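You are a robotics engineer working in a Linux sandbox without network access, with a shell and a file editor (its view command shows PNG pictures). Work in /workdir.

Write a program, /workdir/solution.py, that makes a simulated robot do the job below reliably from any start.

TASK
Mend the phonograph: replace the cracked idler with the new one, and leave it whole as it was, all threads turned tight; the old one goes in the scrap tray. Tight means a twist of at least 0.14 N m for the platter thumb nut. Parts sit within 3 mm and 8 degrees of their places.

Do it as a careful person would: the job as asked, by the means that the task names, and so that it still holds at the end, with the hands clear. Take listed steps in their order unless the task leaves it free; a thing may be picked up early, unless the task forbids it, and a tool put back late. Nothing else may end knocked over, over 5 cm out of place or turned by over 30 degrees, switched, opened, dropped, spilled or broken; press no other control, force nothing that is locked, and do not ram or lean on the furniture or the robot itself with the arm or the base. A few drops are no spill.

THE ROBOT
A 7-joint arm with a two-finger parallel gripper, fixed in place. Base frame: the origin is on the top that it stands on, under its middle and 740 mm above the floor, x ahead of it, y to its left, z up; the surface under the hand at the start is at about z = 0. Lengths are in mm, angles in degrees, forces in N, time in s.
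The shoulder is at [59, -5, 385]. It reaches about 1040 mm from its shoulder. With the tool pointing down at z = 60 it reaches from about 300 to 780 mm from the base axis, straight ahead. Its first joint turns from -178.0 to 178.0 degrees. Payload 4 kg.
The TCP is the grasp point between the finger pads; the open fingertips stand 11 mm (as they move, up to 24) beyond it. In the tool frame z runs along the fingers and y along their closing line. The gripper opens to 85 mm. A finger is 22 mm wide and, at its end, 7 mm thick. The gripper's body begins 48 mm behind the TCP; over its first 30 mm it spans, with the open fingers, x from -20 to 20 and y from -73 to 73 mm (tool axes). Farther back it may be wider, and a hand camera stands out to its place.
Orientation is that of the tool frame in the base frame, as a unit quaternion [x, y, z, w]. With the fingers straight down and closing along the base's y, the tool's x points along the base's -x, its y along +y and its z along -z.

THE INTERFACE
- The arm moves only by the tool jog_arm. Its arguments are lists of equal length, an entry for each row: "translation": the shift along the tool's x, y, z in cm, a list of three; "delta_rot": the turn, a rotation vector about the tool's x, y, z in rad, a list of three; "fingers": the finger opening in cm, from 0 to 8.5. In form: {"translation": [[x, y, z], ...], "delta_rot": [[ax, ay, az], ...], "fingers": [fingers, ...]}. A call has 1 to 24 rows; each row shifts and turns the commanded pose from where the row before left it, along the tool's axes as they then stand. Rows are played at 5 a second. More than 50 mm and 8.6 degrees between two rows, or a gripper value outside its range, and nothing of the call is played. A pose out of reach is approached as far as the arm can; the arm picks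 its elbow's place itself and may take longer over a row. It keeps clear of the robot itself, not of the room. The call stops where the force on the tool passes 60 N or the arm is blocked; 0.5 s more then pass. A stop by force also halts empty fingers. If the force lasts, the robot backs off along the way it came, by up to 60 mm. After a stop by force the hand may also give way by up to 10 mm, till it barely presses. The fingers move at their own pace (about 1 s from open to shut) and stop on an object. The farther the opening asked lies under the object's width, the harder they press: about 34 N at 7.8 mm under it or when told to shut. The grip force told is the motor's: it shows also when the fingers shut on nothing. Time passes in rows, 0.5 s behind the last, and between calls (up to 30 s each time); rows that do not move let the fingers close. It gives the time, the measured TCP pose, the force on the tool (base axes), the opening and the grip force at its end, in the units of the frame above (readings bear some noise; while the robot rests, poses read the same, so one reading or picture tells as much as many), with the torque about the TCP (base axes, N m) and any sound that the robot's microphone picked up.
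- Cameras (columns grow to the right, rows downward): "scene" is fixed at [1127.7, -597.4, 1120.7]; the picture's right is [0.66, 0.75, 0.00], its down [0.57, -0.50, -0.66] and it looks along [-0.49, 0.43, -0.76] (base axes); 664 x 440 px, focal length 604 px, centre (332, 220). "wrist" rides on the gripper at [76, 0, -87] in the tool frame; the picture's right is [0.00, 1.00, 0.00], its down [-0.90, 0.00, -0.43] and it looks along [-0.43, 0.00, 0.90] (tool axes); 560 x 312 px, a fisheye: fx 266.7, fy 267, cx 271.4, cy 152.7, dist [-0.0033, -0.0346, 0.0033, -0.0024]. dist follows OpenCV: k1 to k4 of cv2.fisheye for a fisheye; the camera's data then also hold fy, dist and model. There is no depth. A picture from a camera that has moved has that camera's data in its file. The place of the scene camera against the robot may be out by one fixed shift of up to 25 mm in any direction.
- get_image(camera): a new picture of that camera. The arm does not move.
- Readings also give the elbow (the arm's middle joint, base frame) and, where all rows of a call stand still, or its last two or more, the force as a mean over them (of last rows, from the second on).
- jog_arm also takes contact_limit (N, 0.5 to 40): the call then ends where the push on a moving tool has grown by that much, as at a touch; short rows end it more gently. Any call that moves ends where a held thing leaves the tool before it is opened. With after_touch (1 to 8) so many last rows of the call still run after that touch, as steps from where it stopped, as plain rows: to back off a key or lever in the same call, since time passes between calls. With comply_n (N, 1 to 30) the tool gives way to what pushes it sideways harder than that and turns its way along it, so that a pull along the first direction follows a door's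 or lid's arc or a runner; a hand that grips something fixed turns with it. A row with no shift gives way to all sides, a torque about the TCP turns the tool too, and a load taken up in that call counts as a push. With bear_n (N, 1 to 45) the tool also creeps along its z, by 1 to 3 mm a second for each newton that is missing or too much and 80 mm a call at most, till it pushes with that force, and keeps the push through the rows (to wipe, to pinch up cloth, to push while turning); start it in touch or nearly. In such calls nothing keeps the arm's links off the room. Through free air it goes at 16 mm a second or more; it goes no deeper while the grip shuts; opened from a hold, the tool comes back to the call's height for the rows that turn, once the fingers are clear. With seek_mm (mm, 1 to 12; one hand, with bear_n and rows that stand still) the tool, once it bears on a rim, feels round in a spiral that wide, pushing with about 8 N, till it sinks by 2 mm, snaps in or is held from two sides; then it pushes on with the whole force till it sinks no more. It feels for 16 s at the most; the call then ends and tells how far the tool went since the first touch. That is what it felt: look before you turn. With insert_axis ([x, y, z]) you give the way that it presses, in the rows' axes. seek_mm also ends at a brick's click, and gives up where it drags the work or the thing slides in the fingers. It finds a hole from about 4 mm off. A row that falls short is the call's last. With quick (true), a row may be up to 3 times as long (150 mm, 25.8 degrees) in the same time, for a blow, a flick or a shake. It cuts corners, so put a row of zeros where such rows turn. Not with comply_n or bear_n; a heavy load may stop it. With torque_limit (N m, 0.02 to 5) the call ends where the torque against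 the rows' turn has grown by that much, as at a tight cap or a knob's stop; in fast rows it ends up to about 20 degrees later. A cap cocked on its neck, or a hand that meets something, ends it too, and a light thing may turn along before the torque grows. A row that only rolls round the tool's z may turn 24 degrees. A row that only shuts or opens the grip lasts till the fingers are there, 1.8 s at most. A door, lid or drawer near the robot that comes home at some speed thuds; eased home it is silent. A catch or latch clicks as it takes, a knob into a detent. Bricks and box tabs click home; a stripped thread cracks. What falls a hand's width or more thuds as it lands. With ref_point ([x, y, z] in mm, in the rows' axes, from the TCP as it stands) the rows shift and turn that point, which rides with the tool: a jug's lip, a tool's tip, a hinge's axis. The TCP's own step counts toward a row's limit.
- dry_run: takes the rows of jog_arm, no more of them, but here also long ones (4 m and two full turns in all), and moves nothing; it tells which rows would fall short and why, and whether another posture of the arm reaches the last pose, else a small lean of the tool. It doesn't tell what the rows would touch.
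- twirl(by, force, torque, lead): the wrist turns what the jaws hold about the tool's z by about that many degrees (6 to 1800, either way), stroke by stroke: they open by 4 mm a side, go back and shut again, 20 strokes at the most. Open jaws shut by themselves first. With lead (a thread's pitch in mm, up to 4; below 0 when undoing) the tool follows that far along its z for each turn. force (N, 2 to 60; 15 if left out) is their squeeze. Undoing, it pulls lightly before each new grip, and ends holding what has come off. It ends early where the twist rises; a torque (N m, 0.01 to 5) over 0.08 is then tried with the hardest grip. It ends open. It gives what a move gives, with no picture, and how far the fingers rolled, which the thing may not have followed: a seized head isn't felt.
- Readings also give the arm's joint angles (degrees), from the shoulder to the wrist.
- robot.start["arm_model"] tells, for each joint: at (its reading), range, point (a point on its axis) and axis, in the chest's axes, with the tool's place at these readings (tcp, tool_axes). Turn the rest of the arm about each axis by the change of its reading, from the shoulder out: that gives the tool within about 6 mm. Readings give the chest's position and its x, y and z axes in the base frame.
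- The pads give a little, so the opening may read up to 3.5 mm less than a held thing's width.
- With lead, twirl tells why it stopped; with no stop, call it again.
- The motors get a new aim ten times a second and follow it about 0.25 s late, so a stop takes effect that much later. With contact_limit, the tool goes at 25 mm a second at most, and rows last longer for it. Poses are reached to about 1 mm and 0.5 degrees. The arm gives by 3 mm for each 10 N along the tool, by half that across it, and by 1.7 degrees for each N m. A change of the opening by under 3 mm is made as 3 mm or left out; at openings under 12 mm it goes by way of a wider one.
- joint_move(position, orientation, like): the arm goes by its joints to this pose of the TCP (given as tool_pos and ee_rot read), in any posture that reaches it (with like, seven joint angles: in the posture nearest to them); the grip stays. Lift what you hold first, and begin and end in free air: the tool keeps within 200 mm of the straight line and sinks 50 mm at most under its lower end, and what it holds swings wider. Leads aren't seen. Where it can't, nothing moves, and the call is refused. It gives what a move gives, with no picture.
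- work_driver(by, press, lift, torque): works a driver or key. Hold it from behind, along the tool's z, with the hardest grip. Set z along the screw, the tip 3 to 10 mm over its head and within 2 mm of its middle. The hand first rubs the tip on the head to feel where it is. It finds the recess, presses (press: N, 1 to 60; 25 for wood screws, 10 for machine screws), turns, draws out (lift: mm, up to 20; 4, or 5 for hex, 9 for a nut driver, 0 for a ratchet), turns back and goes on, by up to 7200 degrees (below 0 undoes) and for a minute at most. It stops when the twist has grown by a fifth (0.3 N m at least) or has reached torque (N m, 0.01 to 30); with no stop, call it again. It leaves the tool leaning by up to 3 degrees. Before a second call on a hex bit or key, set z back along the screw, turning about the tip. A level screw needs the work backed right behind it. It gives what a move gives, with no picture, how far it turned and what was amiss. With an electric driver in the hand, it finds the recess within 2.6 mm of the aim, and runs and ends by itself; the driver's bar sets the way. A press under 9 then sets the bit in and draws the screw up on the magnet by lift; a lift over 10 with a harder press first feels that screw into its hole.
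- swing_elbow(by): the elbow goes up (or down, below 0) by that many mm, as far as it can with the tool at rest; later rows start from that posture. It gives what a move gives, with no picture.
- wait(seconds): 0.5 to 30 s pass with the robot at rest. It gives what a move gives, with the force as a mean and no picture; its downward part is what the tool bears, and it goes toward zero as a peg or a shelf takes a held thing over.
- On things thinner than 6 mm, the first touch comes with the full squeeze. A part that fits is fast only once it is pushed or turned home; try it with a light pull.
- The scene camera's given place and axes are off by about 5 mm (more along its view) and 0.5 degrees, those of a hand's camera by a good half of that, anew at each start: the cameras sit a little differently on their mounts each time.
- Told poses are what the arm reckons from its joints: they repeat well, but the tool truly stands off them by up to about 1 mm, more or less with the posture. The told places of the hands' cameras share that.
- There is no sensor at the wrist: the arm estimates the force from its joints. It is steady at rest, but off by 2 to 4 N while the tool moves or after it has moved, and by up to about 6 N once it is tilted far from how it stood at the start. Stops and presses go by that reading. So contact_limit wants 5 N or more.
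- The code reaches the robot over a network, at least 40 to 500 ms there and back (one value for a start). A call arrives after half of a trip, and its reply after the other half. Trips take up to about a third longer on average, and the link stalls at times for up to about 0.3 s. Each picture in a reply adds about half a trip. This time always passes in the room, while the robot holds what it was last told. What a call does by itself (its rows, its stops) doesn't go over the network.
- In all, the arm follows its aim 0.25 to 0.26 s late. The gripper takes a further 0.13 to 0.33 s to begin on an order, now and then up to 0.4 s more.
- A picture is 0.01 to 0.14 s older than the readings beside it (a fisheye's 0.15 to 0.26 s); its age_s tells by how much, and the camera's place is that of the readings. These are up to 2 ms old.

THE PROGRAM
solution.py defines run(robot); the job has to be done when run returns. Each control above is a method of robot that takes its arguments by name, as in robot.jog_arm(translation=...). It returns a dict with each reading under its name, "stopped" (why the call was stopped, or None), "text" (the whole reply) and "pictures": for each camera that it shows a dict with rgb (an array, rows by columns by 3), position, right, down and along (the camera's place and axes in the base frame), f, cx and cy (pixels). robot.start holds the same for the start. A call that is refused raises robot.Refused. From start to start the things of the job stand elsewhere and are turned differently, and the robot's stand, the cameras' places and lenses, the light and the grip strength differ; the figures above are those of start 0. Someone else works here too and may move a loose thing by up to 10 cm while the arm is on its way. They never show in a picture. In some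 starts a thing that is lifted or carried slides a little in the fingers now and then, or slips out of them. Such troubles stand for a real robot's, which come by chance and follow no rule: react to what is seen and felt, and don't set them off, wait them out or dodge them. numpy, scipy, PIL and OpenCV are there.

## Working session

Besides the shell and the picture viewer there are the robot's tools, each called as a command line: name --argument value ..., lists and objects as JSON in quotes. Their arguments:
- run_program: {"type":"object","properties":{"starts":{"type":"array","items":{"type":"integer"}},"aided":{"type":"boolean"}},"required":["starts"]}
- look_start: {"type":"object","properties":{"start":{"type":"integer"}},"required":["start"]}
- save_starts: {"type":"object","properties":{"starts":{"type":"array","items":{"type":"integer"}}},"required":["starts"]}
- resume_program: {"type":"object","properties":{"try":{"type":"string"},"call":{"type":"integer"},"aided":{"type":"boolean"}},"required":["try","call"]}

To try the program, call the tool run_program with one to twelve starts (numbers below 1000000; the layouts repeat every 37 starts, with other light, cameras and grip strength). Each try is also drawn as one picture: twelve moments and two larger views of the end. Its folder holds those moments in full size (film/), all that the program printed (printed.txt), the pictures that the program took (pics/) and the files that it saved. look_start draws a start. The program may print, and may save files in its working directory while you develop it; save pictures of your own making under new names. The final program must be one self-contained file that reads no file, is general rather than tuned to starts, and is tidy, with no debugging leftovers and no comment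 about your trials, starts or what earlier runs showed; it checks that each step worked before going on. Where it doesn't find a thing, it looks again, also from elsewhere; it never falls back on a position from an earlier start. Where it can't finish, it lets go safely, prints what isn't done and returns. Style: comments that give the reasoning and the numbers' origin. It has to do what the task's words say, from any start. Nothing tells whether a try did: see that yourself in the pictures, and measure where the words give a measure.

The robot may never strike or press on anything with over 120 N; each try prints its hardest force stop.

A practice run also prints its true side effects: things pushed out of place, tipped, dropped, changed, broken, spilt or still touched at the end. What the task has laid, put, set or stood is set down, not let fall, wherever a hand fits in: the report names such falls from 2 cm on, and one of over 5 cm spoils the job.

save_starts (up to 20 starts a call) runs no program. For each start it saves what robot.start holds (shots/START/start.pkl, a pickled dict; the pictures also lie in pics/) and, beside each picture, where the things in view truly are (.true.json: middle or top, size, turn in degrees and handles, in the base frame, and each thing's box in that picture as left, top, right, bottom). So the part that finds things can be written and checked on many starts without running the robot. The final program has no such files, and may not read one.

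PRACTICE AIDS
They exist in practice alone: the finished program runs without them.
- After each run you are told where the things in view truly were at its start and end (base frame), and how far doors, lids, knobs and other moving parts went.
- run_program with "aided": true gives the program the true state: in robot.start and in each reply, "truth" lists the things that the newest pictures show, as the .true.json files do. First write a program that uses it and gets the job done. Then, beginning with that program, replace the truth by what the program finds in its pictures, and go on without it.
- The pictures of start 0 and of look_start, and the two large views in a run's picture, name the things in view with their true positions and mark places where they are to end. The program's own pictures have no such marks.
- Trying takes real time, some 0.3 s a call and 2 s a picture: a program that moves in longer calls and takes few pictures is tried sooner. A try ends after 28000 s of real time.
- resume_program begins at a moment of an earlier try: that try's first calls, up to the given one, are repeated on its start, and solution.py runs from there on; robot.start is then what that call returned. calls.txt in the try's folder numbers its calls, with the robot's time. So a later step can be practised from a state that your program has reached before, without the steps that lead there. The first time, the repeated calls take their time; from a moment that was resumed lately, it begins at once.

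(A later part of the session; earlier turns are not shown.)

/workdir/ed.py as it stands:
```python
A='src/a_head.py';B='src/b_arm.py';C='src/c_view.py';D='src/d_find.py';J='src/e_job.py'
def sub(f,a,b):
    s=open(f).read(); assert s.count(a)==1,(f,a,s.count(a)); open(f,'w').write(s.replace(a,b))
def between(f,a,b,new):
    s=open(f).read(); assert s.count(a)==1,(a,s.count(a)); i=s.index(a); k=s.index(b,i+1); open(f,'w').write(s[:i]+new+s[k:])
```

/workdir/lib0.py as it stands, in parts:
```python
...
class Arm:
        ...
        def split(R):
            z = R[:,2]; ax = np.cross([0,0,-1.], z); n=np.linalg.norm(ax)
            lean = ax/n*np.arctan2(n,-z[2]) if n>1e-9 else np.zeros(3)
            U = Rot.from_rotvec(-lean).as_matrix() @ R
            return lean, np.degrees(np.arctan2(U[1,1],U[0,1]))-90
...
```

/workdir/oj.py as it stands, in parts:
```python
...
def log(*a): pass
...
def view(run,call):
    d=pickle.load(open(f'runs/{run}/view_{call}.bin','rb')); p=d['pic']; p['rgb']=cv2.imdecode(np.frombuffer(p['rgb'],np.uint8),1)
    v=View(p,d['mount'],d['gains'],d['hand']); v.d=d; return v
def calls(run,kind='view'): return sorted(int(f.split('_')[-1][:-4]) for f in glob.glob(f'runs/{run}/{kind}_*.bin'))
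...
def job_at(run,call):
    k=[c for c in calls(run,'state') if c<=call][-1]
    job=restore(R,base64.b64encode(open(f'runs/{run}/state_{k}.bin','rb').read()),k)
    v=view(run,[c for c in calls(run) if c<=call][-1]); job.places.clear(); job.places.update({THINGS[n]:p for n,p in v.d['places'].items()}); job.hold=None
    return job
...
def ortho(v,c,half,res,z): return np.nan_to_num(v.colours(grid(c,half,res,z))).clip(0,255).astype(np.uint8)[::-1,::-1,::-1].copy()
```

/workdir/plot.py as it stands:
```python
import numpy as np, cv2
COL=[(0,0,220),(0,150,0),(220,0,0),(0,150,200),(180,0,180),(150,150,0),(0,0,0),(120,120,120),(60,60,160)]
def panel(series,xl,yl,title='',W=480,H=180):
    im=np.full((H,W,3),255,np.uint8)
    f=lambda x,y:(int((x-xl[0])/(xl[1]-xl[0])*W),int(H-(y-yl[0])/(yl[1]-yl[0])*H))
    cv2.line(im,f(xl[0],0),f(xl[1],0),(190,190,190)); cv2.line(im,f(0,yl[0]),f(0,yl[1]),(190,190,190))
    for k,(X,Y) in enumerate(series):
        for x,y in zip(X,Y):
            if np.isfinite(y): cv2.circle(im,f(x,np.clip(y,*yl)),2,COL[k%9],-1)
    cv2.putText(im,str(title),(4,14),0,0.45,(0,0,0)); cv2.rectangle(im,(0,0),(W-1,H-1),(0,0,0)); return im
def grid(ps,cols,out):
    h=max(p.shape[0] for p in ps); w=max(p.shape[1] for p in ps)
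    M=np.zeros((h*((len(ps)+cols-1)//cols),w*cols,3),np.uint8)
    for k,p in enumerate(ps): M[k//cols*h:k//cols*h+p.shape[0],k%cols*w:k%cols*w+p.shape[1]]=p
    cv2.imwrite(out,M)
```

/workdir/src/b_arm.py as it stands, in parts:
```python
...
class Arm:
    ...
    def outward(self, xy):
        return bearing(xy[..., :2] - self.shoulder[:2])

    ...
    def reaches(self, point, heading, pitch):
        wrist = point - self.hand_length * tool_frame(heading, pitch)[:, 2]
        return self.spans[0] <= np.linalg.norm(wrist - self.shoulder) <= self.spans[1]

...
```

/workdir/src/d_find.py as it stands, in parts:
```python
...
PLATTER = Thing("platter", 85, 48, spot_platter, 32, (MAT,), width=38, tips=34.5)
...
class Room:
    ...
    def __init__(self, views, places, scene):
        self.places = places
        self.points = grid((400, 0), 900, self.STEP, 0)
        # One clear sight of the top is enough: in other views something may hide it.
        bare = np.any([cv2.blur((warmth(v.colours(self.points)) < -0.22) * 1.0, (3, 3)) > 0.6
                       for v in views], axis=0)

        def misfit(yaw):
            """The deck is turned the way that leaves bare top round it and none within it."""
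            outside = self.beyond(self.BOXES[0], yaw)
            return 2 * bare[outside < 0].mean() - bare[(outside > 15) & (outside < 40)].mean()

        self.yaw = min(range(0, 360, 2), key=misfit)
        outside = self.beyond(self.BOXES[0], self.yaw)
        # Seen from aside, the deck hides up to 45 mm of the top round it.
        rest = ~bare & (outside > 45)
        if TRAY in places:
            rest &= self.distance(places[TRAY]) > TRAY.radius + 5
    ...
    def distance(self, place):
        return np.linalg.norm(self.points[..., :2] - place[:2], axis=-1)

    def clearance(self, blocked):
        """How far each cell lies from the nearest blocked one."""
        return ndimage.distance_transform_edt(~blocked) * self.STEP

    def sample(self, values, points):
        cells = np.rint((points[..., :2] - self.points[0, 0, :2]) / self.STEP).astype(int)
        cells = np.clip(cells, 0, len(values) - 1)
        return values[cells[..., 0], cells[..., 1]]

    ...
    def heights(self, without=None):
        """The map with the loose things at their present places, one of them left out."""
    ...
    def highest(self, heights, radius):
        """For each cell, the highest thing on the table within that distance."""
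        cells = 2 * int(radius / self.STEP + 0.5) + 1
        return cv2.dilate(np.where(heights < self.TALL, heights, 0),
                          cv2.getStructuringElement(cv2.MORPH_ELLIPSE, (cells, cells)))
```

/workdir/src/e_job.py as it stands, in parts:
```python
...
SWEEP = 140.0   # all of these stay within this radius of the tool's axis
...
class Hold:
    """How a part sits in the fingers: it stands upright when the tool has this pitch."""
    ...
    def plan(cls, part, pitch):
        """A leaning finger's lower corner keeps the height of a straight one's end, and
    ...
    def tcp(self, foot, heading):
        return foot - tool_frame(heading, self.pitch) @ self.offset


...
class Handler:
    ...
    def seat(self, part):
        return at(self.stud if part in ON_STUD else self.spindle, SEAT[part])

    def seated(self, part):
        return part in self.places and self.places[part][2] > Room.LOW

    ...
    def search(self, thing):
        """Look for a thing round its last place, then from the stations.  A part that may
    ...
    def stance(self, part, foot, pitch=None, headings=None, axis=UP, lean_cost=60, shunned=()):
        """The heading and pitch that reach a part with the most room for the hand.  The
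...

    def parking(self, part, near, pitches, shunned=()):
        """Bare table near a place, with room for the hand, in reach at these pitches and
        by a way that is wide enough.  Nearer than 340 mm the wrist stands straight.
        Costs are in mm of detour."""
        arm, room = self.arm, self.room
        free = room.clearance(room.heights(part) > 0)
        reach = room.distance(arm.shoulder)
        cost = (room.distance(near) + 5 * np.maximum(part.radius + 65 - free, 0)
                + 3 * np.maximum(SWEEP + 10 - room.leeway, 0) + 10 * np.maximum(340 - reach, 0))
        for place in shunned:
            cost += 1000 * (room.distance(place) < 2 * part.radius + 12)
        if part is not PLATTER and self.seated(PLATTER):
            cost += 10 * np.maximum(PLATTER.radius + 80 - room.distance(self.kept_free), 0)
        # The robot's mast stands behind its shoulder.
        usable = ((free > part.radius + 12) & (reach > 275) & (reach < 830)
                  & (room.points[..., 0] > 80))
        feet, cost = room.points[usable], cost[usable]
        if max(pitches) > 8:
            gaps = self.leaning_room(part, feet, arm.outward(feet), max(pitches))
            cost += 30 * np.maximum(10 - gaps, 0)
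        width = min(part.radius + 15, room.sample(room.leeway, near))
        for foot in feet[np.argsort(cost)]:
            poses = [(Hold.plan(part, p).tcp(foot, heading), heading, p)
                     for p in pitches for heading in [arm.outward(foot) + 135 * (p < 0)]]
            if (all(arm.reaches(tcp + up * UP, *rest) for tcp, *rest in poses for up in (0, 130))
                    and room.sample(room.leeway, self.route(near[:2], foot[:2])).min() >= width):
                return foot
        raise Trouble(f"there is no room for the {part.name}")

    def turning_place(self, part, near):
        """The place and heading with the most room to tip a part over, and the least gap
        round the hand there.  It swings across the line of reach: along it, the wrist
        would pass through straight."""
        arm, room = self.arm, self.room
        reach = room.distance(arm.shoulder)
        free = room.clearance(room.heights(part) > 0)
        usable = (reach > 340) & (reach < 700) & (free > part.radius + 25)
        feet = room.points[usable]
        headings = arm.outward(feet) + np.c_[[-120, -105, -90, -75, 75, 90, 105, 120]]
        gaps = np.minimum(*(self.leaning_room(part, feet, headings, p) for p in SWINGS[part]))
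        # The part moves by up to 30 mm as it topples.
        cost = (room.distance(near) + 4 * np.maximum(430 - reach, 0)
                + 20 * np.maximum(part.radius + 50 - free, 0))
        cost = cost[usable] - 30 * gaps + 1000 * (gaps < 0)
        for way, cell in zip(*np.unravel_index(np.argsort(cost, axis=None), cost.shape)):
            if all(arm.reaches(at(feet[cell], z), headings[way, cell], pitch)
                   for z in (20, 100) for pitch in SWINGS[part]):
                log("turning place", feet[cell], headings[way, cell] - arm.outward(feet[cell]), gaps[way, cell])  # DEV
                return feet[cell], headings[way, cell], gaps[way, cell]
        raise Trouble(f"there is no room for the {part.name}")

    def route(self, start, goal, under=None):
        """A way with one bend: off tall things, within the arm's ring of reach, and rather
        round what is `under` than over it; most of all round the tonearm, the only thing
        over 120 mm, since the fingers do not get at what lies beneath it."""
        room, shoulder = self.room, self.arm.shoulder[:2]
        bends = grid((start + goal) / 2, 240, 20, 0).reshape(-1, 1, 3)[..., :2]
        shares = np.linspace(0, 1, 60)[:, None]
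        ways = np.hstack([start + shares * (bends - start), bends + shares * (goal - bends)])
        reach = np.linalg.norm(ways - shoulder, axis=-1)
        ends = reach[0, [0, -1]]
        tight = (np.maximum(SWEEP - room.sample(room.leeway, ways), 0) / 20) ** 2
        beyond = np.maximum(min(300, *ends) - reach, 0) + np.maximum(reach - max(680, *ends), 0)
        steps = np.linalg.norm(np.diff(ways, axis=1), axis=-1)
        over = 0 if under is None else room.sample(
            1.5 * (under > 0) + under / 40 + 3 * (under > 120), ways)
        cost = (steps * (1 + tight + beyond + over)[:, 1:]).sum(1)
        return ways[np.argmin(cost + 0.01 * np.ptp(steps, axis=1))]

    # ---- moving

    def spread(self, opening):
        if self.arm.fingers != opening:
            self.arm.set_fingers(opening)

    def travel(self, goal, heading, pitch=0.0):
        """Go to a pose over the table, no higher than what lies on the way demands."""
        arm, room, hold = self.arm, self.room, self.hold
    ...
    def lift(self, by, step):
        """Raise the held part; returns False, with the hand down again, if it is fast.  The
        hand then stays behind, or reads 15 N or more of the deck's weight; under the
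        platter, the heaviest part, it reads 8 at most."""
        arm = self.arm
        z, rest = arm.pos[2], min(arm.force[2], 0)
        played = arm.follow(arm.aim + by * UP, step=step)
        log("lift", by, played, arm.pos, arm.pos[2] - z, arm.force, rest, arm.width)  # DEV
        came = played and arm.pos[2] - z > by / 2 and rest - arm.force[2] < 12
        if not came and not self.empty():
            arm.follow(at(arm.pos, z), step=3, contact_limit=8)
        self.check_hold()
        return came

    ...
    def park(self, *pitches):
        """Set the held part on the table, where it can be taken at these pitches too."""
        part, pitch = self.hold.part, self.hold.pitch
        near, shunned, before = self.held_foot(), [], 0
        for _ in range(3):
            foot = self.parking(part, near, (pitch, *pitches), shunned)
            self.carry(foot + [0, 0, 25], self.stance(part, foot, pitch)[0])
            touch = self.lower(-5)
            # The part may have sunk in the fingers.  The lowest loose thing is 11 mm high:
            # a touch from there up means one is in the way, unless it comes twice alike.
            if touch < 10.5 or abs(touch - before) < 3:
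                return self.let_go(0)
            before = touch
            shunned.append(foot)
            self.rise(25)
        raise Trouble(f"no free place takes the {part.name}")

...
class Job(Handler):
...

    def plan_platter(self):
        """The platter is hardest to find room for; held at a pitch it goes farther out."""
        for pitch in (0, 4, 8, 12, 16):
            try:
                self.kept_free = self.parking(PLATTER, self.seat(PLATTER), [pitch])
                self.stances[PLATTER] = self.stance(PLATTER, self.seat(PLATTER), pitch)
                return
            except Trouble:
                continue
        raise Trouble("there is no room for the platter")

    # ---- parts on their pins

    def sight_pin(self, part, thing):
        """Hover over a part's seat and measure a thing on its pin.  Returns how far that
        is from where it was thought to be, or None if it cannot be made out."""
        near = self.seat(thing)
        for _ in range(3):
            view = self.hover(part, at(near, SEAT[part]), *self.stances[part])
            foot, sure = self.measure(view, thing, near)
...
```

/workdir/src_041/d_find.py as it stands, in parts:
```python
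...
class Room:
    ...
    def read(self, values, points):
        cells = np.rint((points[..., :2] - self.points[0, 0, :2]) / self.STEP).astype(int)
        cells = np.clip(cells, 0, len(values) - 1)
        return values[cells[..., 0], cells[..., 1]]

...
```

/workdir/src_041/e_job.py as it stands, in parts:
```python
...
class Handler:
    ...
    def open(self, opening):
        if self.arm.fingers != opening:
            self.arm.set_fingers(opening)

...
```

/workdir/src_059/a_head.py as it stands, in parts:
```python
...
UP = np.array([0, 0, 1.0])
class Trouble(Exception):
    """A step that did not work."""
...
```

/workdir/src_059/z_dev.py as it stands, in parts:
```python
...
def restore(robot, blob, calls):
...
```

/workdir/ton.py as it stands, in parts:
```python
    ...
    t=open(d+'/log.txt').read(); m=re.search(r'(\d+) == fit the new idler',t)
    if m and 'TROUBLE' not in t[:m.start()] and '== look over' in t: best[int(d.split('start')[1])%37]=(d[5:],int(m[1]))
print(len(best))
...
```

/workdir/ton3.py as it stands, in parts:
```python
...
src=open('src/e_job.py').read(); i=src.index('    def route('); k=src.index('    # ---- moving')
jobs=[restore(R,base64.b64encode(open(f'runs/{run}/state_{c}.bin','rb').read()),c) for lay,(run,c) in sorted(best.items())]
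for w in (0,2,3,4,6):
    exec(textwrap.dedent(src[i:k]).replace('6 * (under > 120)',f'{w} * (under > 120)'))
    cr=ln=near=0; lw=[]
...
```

View /workdir/runs/059_start97/film.png

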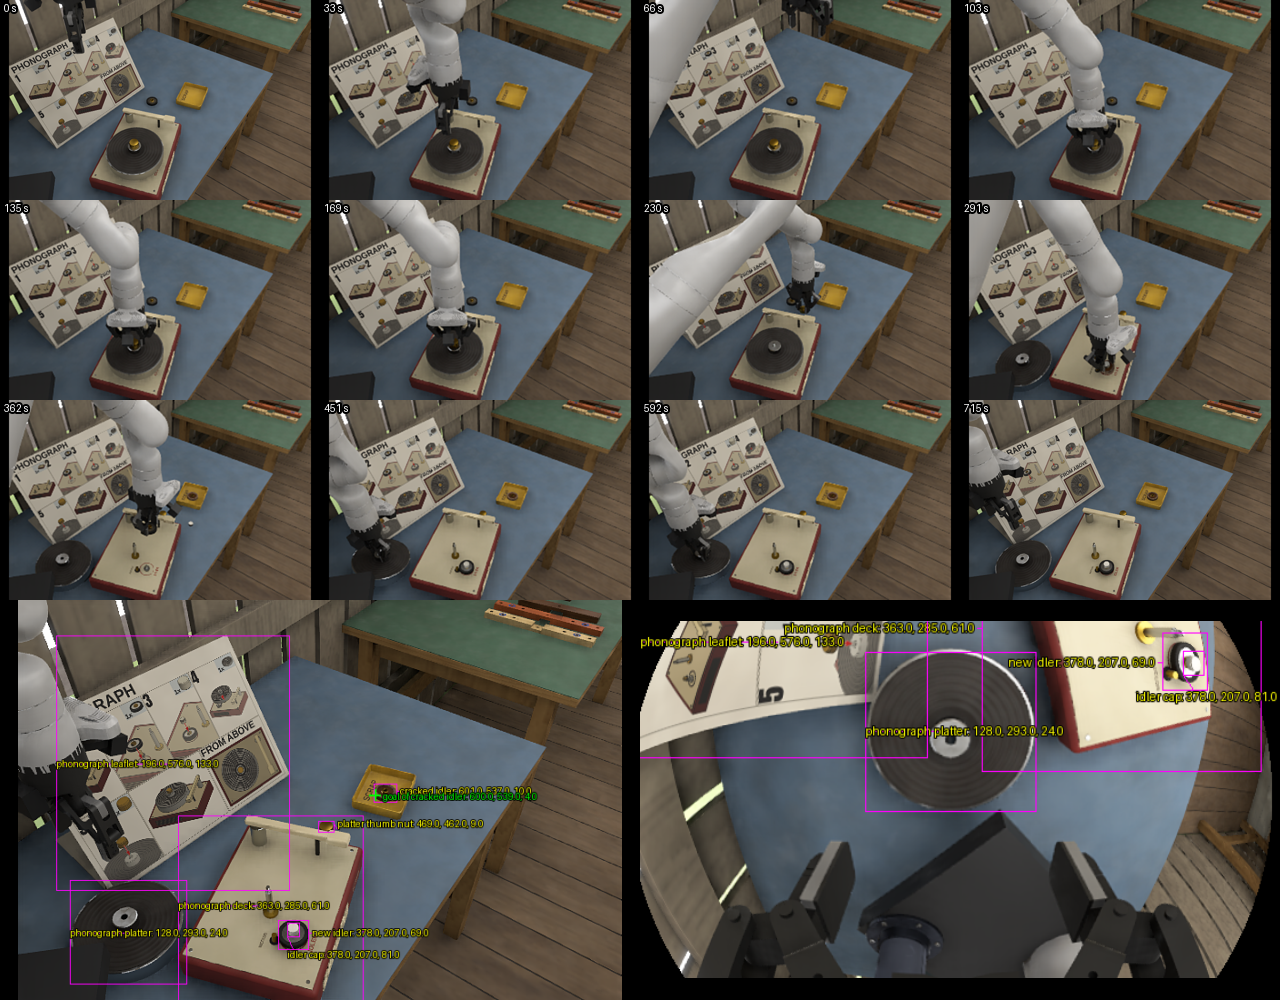

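```bash
cd /workdir && python - <<'E'
from ed import *
sub(J,'z, rest = arm.pos[2], min(arm.force[2], 0)','z, rest = arm.aim[2], min(arm.force[2], 0)')
E
cat > r97.py <<'E'
exec(open('oj.py').read())
import textwrap
src=open('src/e_job.py').read(); i=src.index('    def route('); k=src.index('    # ---- moving')
run='060_start97'; job=job_at(run,107); r=job.room
print(job.kept_free, job.stances[PLATTER])
goal=np.array([130,295.]); under=r.highest(r.heights(PLATTER),105)
im=cv2.applyColorMap((np.sqrt(r.heights(PLATTER)/300)*255).astype(np.uint8),cv2.COLORMAP_BONE); im=cv2.resize(im,None,fx=5,fy=5,interpolation=0)
px=lambda p:np.int32(p-r.points[0,0,:2]+2.5)[...,::-1]
for w,col in ((None,(0,255,0)),(0,(255,255,0)),(3,(0,0,255))):
    exec(textwrap.dedent(src[i:k]).replace('3 * (under > 120)',f'{w} * (under > 120)'))
    way=route(job,job.spindle,goal,None if w is None else under); L=r.sample(r.leeway,way)
    print(w,L.min(),way[L.argmin()],way[60])
    cv2.polylines(im,[px(way)],False,col,1); cv2.circle(im,tuple(px(way[L.argmin()]).tolist()),85,col,1)
c=px(np.array([250,330.])); im=im[c[1]-300:c[1]+301,c[0]-300:c[0]+301][::-1,::-1]
o=[ortho(view(run,j),[250,330],300,1,0) for j in calls(run)[:5]]
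cv2.imwrite('m.png',np.vstack([np.hstack([im,o[0]]),np.hstack([o[2],o[3]])]))
E
python r97.py; grep -h "leaflet" runs/047_start23/log.txt | head -2;  grep -h "platter" runs/047_start23/log.txt | grep -v truth | cut -c1-140
```

```text
[130. 295.   0.] (np.float64(86.6518683887877), 0)
None 101.0 [131.70265778 294.37230663] [180.22840446 276.4830456 ]
0 101.0 [131.70265778 294.37230663] [180.22840446 276.4830456 ]
3 101.0 [131.70265778 294.37230663] [180.22840446 276.4830456 ]
```

View /workdir/m.png

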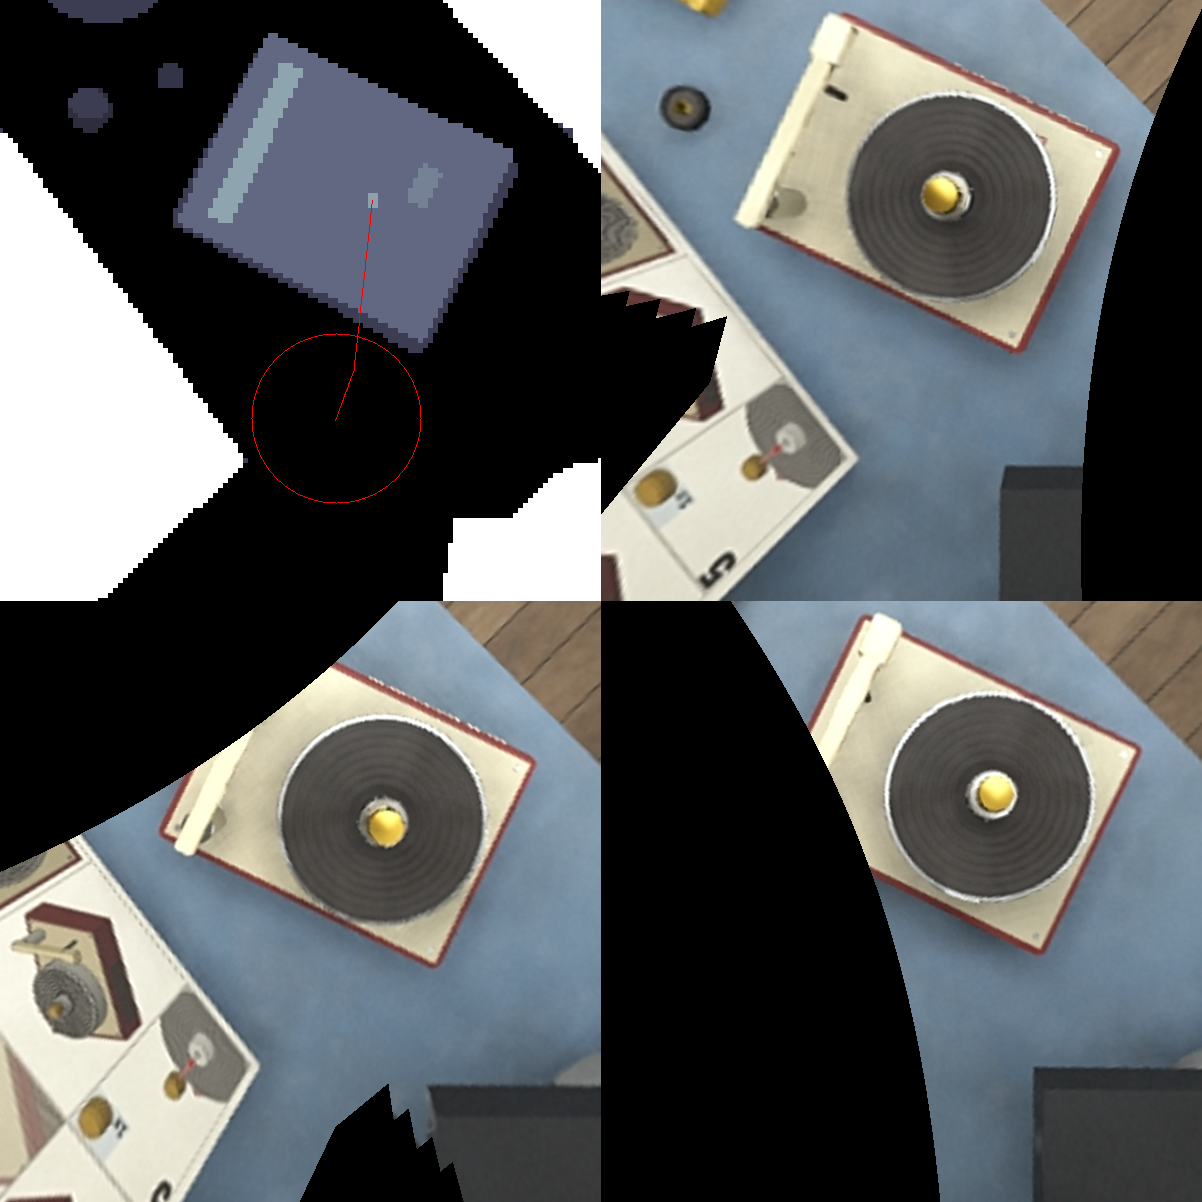

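```bash
cd /workdir && cat > r97b.py <<'E'
exec(open('oj.py').read())
run='060_start97'; last=None
for j in calls(run):
    v=view(run,j)
    for t in v.d['truth'] or []:
        if 'leaflet' in t['name']:
            c=tuple(t.get('centre'))
            if c!=last: print(j,c,np.round(v.hand[0])); last=c
ks=calls(run)[:16]
rows=[]
for z in (60,90,120):
    vs=[view(run,j) for j in ks]
    ims=[ortho(v,[0,100],250,2,z) for v in vs]
    ok=[i for i,im in enumerate(ims) if (im[70:110,60:130].sum(-1)>0).mean()>0.8][:5]
    row=[]
    for i in ok:
        im=ims[i]
        for g in range(0,251,25): cv2.line(im,(g,0),(g,250),(0,255,255),1) if g%50==25 else 0; cv2.line(im,(0,g),(250,g),(0,255,255),1) if g%50==25 else 0
        row.append(im)
    row+=[row[0]*0]*(5-len(row)); rows.append(np.hstack(row))
cv2.imwrite('m.png',np.vstack(rows))
E
python r97b.py
```

```text
15 (197.0, 574.0, 133.0) [350. 258. 230.]
118 (196.0, 577.0, 133.0) [129. 296. 112.]
```

View /workdir/m.png

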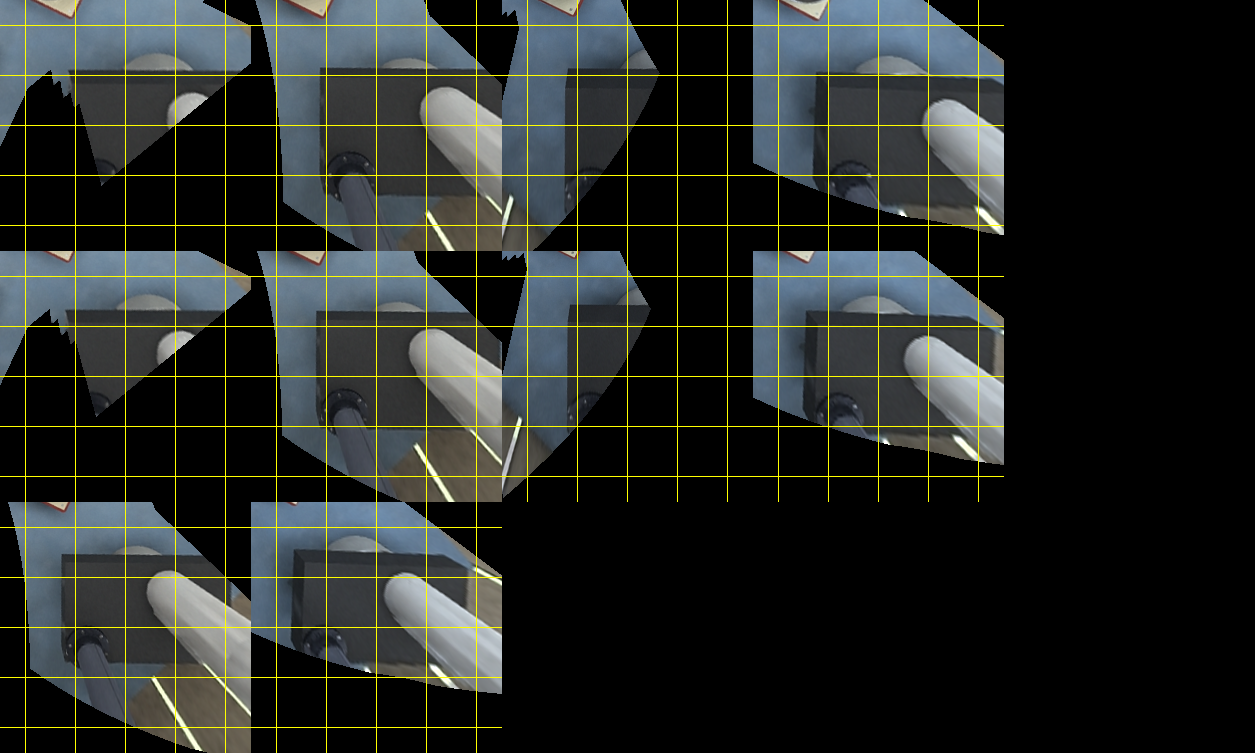

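```bash
cd /workdir && cat > r97c.py <<'E'
exec(open('oj.py').read())
ims=[]
for run in ['058_start1','058_start12','058_start14','058_start16','058_start34','058_start84','060_start92','060_start96','042_start62','042_start66','042_start70','041_start56']:
    vs=[view(run,j) for j in calls(run)[:16]]
    o=[ortho(v,[20,0],260,2,60) for v in vs]
    im=max(o,key=lambda im:(im[70:190,15:245].sum(-1)>0).mean()).copy()
    im=np.clip(im*1.5,0,255).astype(np.uint8)
    P=lambda x,y:(int((260-y)/2),int((280-x)/2))
    cv2.rectangle(im,P(113,215),P(-140,-215),(0,255,255),1); ims.append(im)
cv2.imwrite('m.png',np.vstack([np.hstack(ims[i:i+4]) for i in (0,4,8)]))
E
python r97c.py
```

```text
(no output)
```

View /workdir/m.png

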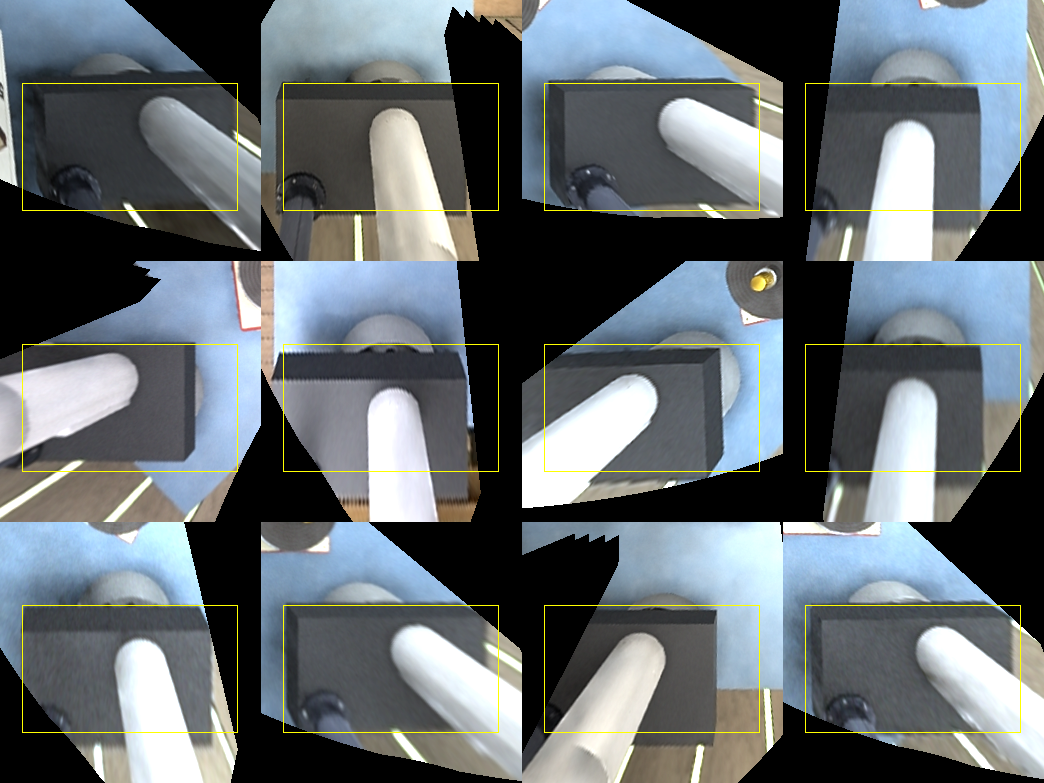

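```bash
cd /workdir && python - <<'E'
from ed import *
sub(D,'''                       for v in views], axis=0)

        def misfit(yaw):''','''                       for v in views], axis=0)
        # The top also shows under the plate of the robot's stand, which hangs 60 mm over it.
        bare &= (self.points[..., 0] > 115) | (abs(self.points[..., 1] - 40) > 177)

        def misfit(yaw):''')
E
cat > pk.py <<'E'
exec(open('oj.py').read())
import textwrap
from multiprocessing import Pool
best={}
for d in sorted(glob.glob('runs/0[2-6]*_start*')):
    if not os.path.exists(d+'/log.txt'): continue
    t=open(d+'/log.txt').read(); m=re.search(r'(\d+) == take off the thumb nut',t)
    if m and '== look over' in t: best[int(d.split('start')[1])%37]=(d[5:],int(m[1]))
src=open('src/e_job.py').read(); i=src.index('    def parking('); k=src.index('    def turning_place')
def one(a):
    lay,(run,c)=a
    job=restore(R,base64.b64encode(open(f'runs/{run}/state_{c}.bin','rb').read()),c); r=job.room
    stand=(r.points[...,0]<=115)&(abs(r.points[...,1]-40)<=177)
    r.fixed[stand]=r.TALL; r.leeway=np.minimum(r.leeway,r.clearance(stand))
    free=r.clearance(r.heights(PLATTER)>0); s=f"{lay:2d} old {job.kept_free[:2].astype(int)} p{job.stances[PLATTER][1]} f{r.sample(free,job.kept_free):.0f} |"
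    for margin in (12,20,30):
        g=dict(globals()); exec(textwrap.dedent(src[i:k]).replace('part.radius + 12) &',f'part.radius + {margin}) &'),g)
        for p in (0,4,8,12,16):
            try: f=g['parking'](job,PLATTER,job.seat(PLATTER),[p]); job.stance(PLATTER,job.seat(PLATTER),p)
            except Trouble: continue
            s+=f" {f[:2].astype(int)} p{p} f{r.sample(free,f):.0f} r{np.linalg.norm(f[:2]-[60,0]):.0f} |" if np.linalg.norm(f-job.kept_free)>0 or p!=job.stances[PLATTER][1] else " = |"; break
        else: s+=' NONE |'
    return s
with Pool(6) as p: print('\n'.join(p.map(one,sorted(best.items()))))
E
OMP_NUM_THREADS=1 python pk.py
```

```text
 0 old [330 215] p0 f150 | = | = | = |
 1 old [390 -60] p0 f100 | = | [375 -70] p0 f106 r323 | [350 -80] p0 f115 r301 |
 2 old [260 275] p0 f150 | = | = | = |
 3 old [760  25] p0 f150 | = | = | = |
 4 old [710 290] p0 f115 | = | = | [730 300] p4 f127 r734 |
 5 old [595 535] p8 f114 | = | = | [610 550] p12 f121 r778 |
 6 old [665 195] p0 f99 | = | [670 215] p0 f110 r647 | [765 275] p8 f120 r757 |
 7 old [ 785 -200] p8 f100 | = | NONE | NONE |
 8 old [395  40] p0 f98 | = | [370  20] p0 f106 r311 | NONE |
 9 old [305 670] p0 f124 | = | = | = |
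10 old [ 525 -115] p0 f103 | = | [ 810 -280] p16 f108 r801 | [ 805 -290] p16 f115 r799 |
11 old [605  85] p0 f100 | = | [615 100] p0 f107 r564 | [810 100] p8 f118 r757 |
12 old [660 -85] p0 f103 | = | [660 -90] p0 f105 r607 | [280 170] p0 f115 r278 |
13 old [ 290 -205] p0 f99 | = | [ 265 -195] p0 f106 r283 | NONE |
14 old [650 470] p8 f110 | = | = | [360 720] p12 f118 r780 |
15 old [675 515] p16 f102 | = | NONE | NONE |
16 old [ 800 -160] p8 f97 | = | [785 210] p8 f105 r755 | [810 210] p12 f118 r779 |
17 old [ 595 -190] p0 f110 | = | = | [835  85] p12 f116 r780 |
18 old [ 505 -385] p0 f100 | = | NONE | NONE |
19 old [450 380] p0 f120 | = | = | = |
20 old [700 -20] p0 f100 | = | [705 -35] p0 f105 r646 | [760 225] p4 f125 r735 |
21 old [ 545 -100] p0 f102 | = | [765 -95] p0 f105 r711 | NONE |
22 old [295 245] p0 f150 | = | = | = |
23 old [130 295] p0 f81 | NONE | NONE | NONE |
24 old [850 135] p16 f108 | [850 130] p16 f106 r801 | [850 130] p16 f106 r801 | NONE |
25 old [790 -85] p4 f105 | = | = | [835 -75] p12 f120 r779 |
26 old [ 265 -475] p0 f98 | = | [ 485 -595] p4 f107 r731 | [ 495 -620] p8 f130 r757 |
27 old [290 250] p0 f140 | = | = | = |
28 old [250 285] p0 f152 | = | = | = |
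29 old [690 455] p12 f97 | = | [705 475] p16 f110 r801 | [710 465] p16 f115 r799 |
30 old [835  85] p12 f110 | = | = | [855  85] p16 f121 r800 |
31 old [755 150] p0 f130 | = | = | = |
32 old [535 430] p0 f107 | = | = | NONE |
33 old [ 185 -255] p0 f100 | = | NONE | NONE |
34 old [400 -10] p0 f150 | = | = | = |
35 old [245 285] p0 f148 | [245 290] p0 f150 r344 | [245 290] p0 f150 r344 | [245 290] p0 f150 r344 |
36 old [750  60] p0 f150 | = | = | = |
```

```bash
cd /workdir && cat > pk2.py <<'E'
exec(open('pk.py').read().split('def one')[0])
ims=[]
for lay in (23,7,15,18,33,24):
    run,c=best[lay]
    job=restore(R,base64.b64encode(open(f'runs/{run}/state_{c}.bin','rb').read()),c); r=job.room
    stand=(r.points[...,0]<=115)&(abs(r.points[...,1]-40)<=177)
    r.fixed[stand]=r.TALL
    H=r.heights(PLATTER); free=r.clearance(H>0)
    im=cv2.applyColorMap((np.sqrt(H/300)*255).astype(np.uint8),cv2.COLORMAP_BONE)
    im[free>88]=(0,90,160); im[free>97]=(0,160,0); im[free>105]=(0,255,0)
    reach=r.distance(job.arm.shoulder)
    for q in (275,715,810): im[abs(reach-q)<3]=(255,0,255)
    im[r.distance(job.kept_free)<9]=(0,0,255)
    im=cv2.resize(im[60:300,20:340][::-1,::-1],None,fx=2,fy=2,interpolation=0); cv2.putText(im,str(lay),(5,25),0,0.9,(0,0,255),2); ims.append(im)
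cv2.imwrite('m.png',np.vstack([np.hstack(ims[i:i+2]) for i in (0,2,4)]))
E
python pk2.py
```

```text
(no output)
```

View /workdir/m.png

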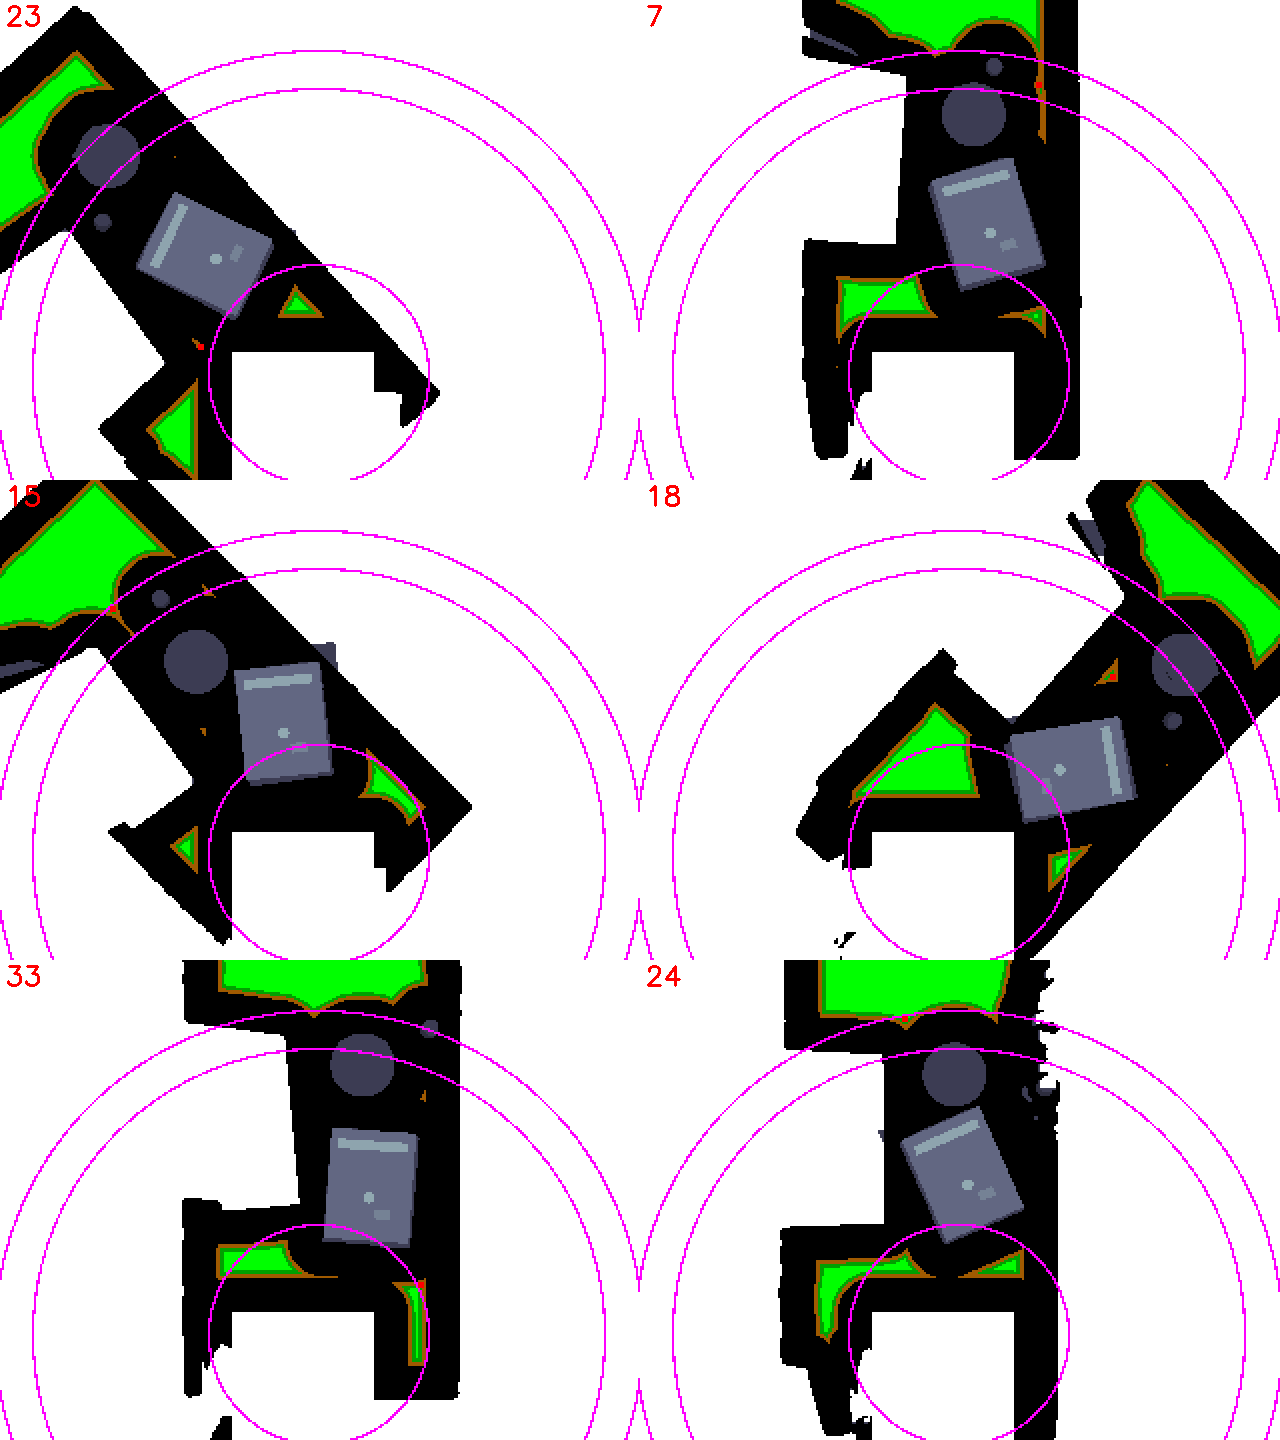

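```bash
cd /workdir && python - <<'E'
from ed import *
between(J,'    def parking(','        feet, cost = room.points[usable], cost[usable]','''    def parking(self, part, near, pitches, shunned=()):
        """Bare table near a place, with room for the hand, in reach at these pitches and
        by a way that is wide enough.  Nearer than 340 mm the wrist stands straight.
        Returns its cost, in mm of detour, and the place."""
        arm, room = self.arm, self.room
        heights = room.heights(part)
        free = room.clearance(heights > 0)
        # The map rounds corners off by up to 10 mm, so narrow gaps cost most.
        spare, walls = (room.clearance((heights > z) & ~room.open_air) - part.radius
                        for z in (0, room.TALL - 1))
        reach = room.distance(arm.shoulder)
        cost = (room.distance(near) + 5 * np.maximum(part.radius + 65 - free, 0)
                + 40 * np.maximum(25 - spare, 0) + 3 * np.maximum(SWEEP + 10 - room.leeway, 0)
                + 10 * np.maximum(340 - reach, 0))
        for place in shunned:
            cost += 1000 * (room.distance(place) < 2 * part.radius + 12)
        if part is not PLATTER and self.seated(PLATTER):
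            cost += 10 * np.maximum(PLATTER.radius + 80 - room.distance(self.kept_free), 0)
        # The platter stands firm with its middle 55 mm inside the table's edge.  The robot's
        # mast stands behind its shoulder.
        usable = ((spare > 12) & (free > min(part.radius + 12, 55))
                  & (reach > 275) & (reach < 830) & (room.points[..., 0] > 80))
''')
between(J,'        width = min(part.radius + 15, room.sample(room.leeway, near))','        raise Trouble(f"there is no room for the {part.name}")','''        margin = min(15, room.sample(walls, near))
        for price, foot in sorted(zip(cost, feet), key=by_score):
            poses = [(Hold.plan(part, p).tcp(foot, heading), heading, p)
                     for p in pitches for heading in [arm.outward(foot) + 135 * (p < 0)]]
            if (all(arm.reaches(tcp + up * UP, *rest) for tcp, *rest in poses for up in (0, 130))
                    and room.sample(walls, self.route(near[:2], foot[:2])).min() >= margin):
                return price, foot
''')
sub(J,'foot = self.parking(part, near, (pitch, *pitches), shunned)','_, foot = self.parking(part, near, (pitch, *pitches), shunned)')
between(J,'    def plan_platter(','    # ---- parts on their pins','''    def plan_platter(self):
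        """The platter is hardest to find room for.  Held at a pitch it goes farther out;
        a degree of that counts as 15 mm of detour."""
        seat, plans = self.seat(PLATTER), []
        for pitch in (0, 4, 8, 12, 16):
            try:
                cost, place = self.parking(PLATTER, seat, [pitch])
                plans.append((cost + 15 * pitch, place, self.stance(PLATTER, seat, pitch)))
            except Trouble:
                continue
        if not plans:
            raise Trouble("there is no room for the platter")
        _, self.kept_free, self.stances[PLATTER] = min(plans, key=by_score)

''')
E
cat > pk3.py <<'E'
exec(open('pk.py').read().split('def one')[0])
import time
def one(a):
    lay,(run,c)=a
    job=restore(R,base64.b64encode(open(f'runs/{run}/state_{c}.bin','rb').read()),c); r=job.room
    stand=(r.points[...,0]<=115)&(abs(r.points[...,1]-40)<=177)
    r.fixed[stand]=r.TALL; r.leeway=np.minimum(r.leeway,r.clearance(stand))
    r.open_air=(r.fixed==r.TALL)&~np.any([r.sample(r.leeway>20,r.points+s*(job.scene.position-r.points)) for s in np.linspace(0,1,50)],axis=0)
    H=r.heights(PLATTER); free=r.clearance(H>0); ap=r.clearance((H>0)&~r.open_air); old=job.kept_free
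    s=f"{lay:2d} old {old[:2].astype(int)} p{job.stances[PLATTER][1]} f{r.sample(free,old):.0f} a{r.sample(ap,old):.0f} |"
    t=time.process_time(); job.plan_platter(); f=job.kept_free; t=time.process_time()-t
    s+=f" {f[:2].astype(int)} p{job.stances[PLATTER][1]} f{r.sample(free,f):.0f} a{r.sample(ap,f):.0f} r{np.linalg.norm(f[:2]-[60,0]):.0f} {t:.1f}s"
    im=cv2.applyColorMap((np.sqrt(H/300)*255).astype(np.uint8),cv2.COLORMAP_BONE); im[r.open_air]=(255,220,200)
    px=lambda p:np.int32((p[...,:2]-r.points[0,0,:2])/5+0.5)[...,::-1]
    cv2.circle(im,tuple(px(f).tolist()),17,(0,255,0),1); cv2.circle(im,tuple(px(old).tolist()),2,(0,0,255),-1)
    cv2.polylines(im,[px(job.route(job.spindle,f[:2],r.highest(H,105)))],False,(0,255,255),1)
    c=px(job.spindle*0.5+[250,0]); im=im[c[0+1]-100:c[1]+100,c[0]-100:c[0]+100][::-1,::-1].copy(); cv2.putText(im,str(lay),(5,20),0,0.6,(0,0,255),2)
    return s,im
with Pool(6) as p: out=p.map(one,sorted(best.items()))
print('\n'.join(o[0] for o in out)); ims=[o[1] for o in out]+[out[0][1]*0]*5
cv2.imwrite('m.png',np.vstack([np.hstack(ims[i:i+7]) for i in range(0,42,7)]))
E
OMP_NUM_THREADS=1 python pk3.py
```

```text
 0 old [330 215] p0 f150 a150 | [330 215] p0 f150 a150 r345 0.4s
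 1 old [390 -60] p0 f100 a100 | [395 -70] p0 f92 a110 r342 0.4s
 2 old [260 275] p0 f150 a150 | [260 275] p0 f150 a150 r340 0.4s
 3 old [760  25] p0 f150 a150 | [760  25] p0 f150 a150 r700 0.4s
 4 old [710 290] p0 f115 a115 | [745 320] p8 f150 a150 r756 0.4s
 5 old [595 535] p8 f114 a114 | [625 565] p16 f130 a130 r799 0.5s
 6 old [665 195] p0 f99 a99 | [670 220] p0 f112 a112 r648 0.8s
 7 old [ 785 -200] p8 f100 a101 | [ 665 -225] p0 f80 a111 r645 2.6s
 8 old [395  40] p0 f98 a98 | [400  30] p0 f92 a110 r341 0.4s
 9 old [305 670] p0 f124 a124 | [305 710] p8 f152 a152 r751 0.4s
10 old [ 525 -115] p0 f103 a103 | [530 160] p0 f95 a110 r496 0.4s
11 old [605  85] p0 f100 a100 | [615 100] p0 f107 a107 r564 4.6s
12 old [660 -85] p0 f103 a103 | [ 660 -100] p0 f105 a110 r608 0.6s
13 old [ 290 -205] p0 f99 a99 | [ 370 -230] p0 f75 a110 r386 3.0s
14 old [650 470] p8 f110 a110 | [655 465] p8 f112 a112 r755 0.4s
15 old [675 515] p16 f102 a102 | [ 350 -140] p0 f57 a113 r322 0.7s
16 old [ 800 -160] p8 f97 a97 | [835 205] p16 f131 a131 r802 0.8s
17 old [ 595 -190] p0 f110 a110 | [ 595 -190] p0 f110 a110 r568 0.4s
18 old [ 505 -385] p0 f100 a100 | [ 510 -380] p0 f103 a103 r589 4.1s
19 old [450 380] p0 f120 a120 | [450 380] p0 f120 a120 r545 0.4s
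20 old [700 -20] p0 f100 a100 | [760 225] p4 f125 a125 r735 0.4s
21 old [ 545 -100] p0 f102 a102 | [ 535 -110] p0 f95 a110 r488 1.7s
22 old [295 245] p0 f150 a150 | [295 245] p0 f150 a150 r339 0.4s
23 old [130 295] p0 f81 a81 | [625 340] p0 f60 a110 r659 0.4s
24 old [850 135] p16 f108 a108 | [850 135] p16 f108 a108 r801 8.5s
25 old [790 -85] p4 f105 a105 | [810 -85] p8 f114 a114 r755 7.6s
26 old [ 265 -475] p0 f98 a98 | [ 505 -640] p12 f150 a150 r780 0.5s
27 old [290 250] p0 f140 a140 | [290 250] p0 f140 a140 r340 0.4s
28 old [250 285] p0 f152 a152 | [250 285] p0 f152 a152 r343 0.4s
29 old [690 455] p12 f97 a97 | [705 475] p16 f110 a110 r801 0.4s
30 old [835  85] p12 f110 a110 | [855  85] p16 f121 a121 r800 0.9s
31 old [755 150] p0 f130 a130 | [755 150] p0 f130 a130 r711 0.6s
32 old [535 430] p0 f107 a107 | [540 425] p0 f111 a111 r641 0.4s
33 old [ 185 -255] p0 f100 a100 | [ 660 -285] p0 f70 a110 r664 0.4s
34 old [400 -10] p0 f150 a150 | [400 -10] p0 f150 a150 r340 0.4s
35 old [245 285] p0 f148 a148 | [245 290] p0 f150 a150 r344 0.4s
36 old [750  60] p0 f150 a150 | [750  60] p0 f150 a150 r693 0.4s
```

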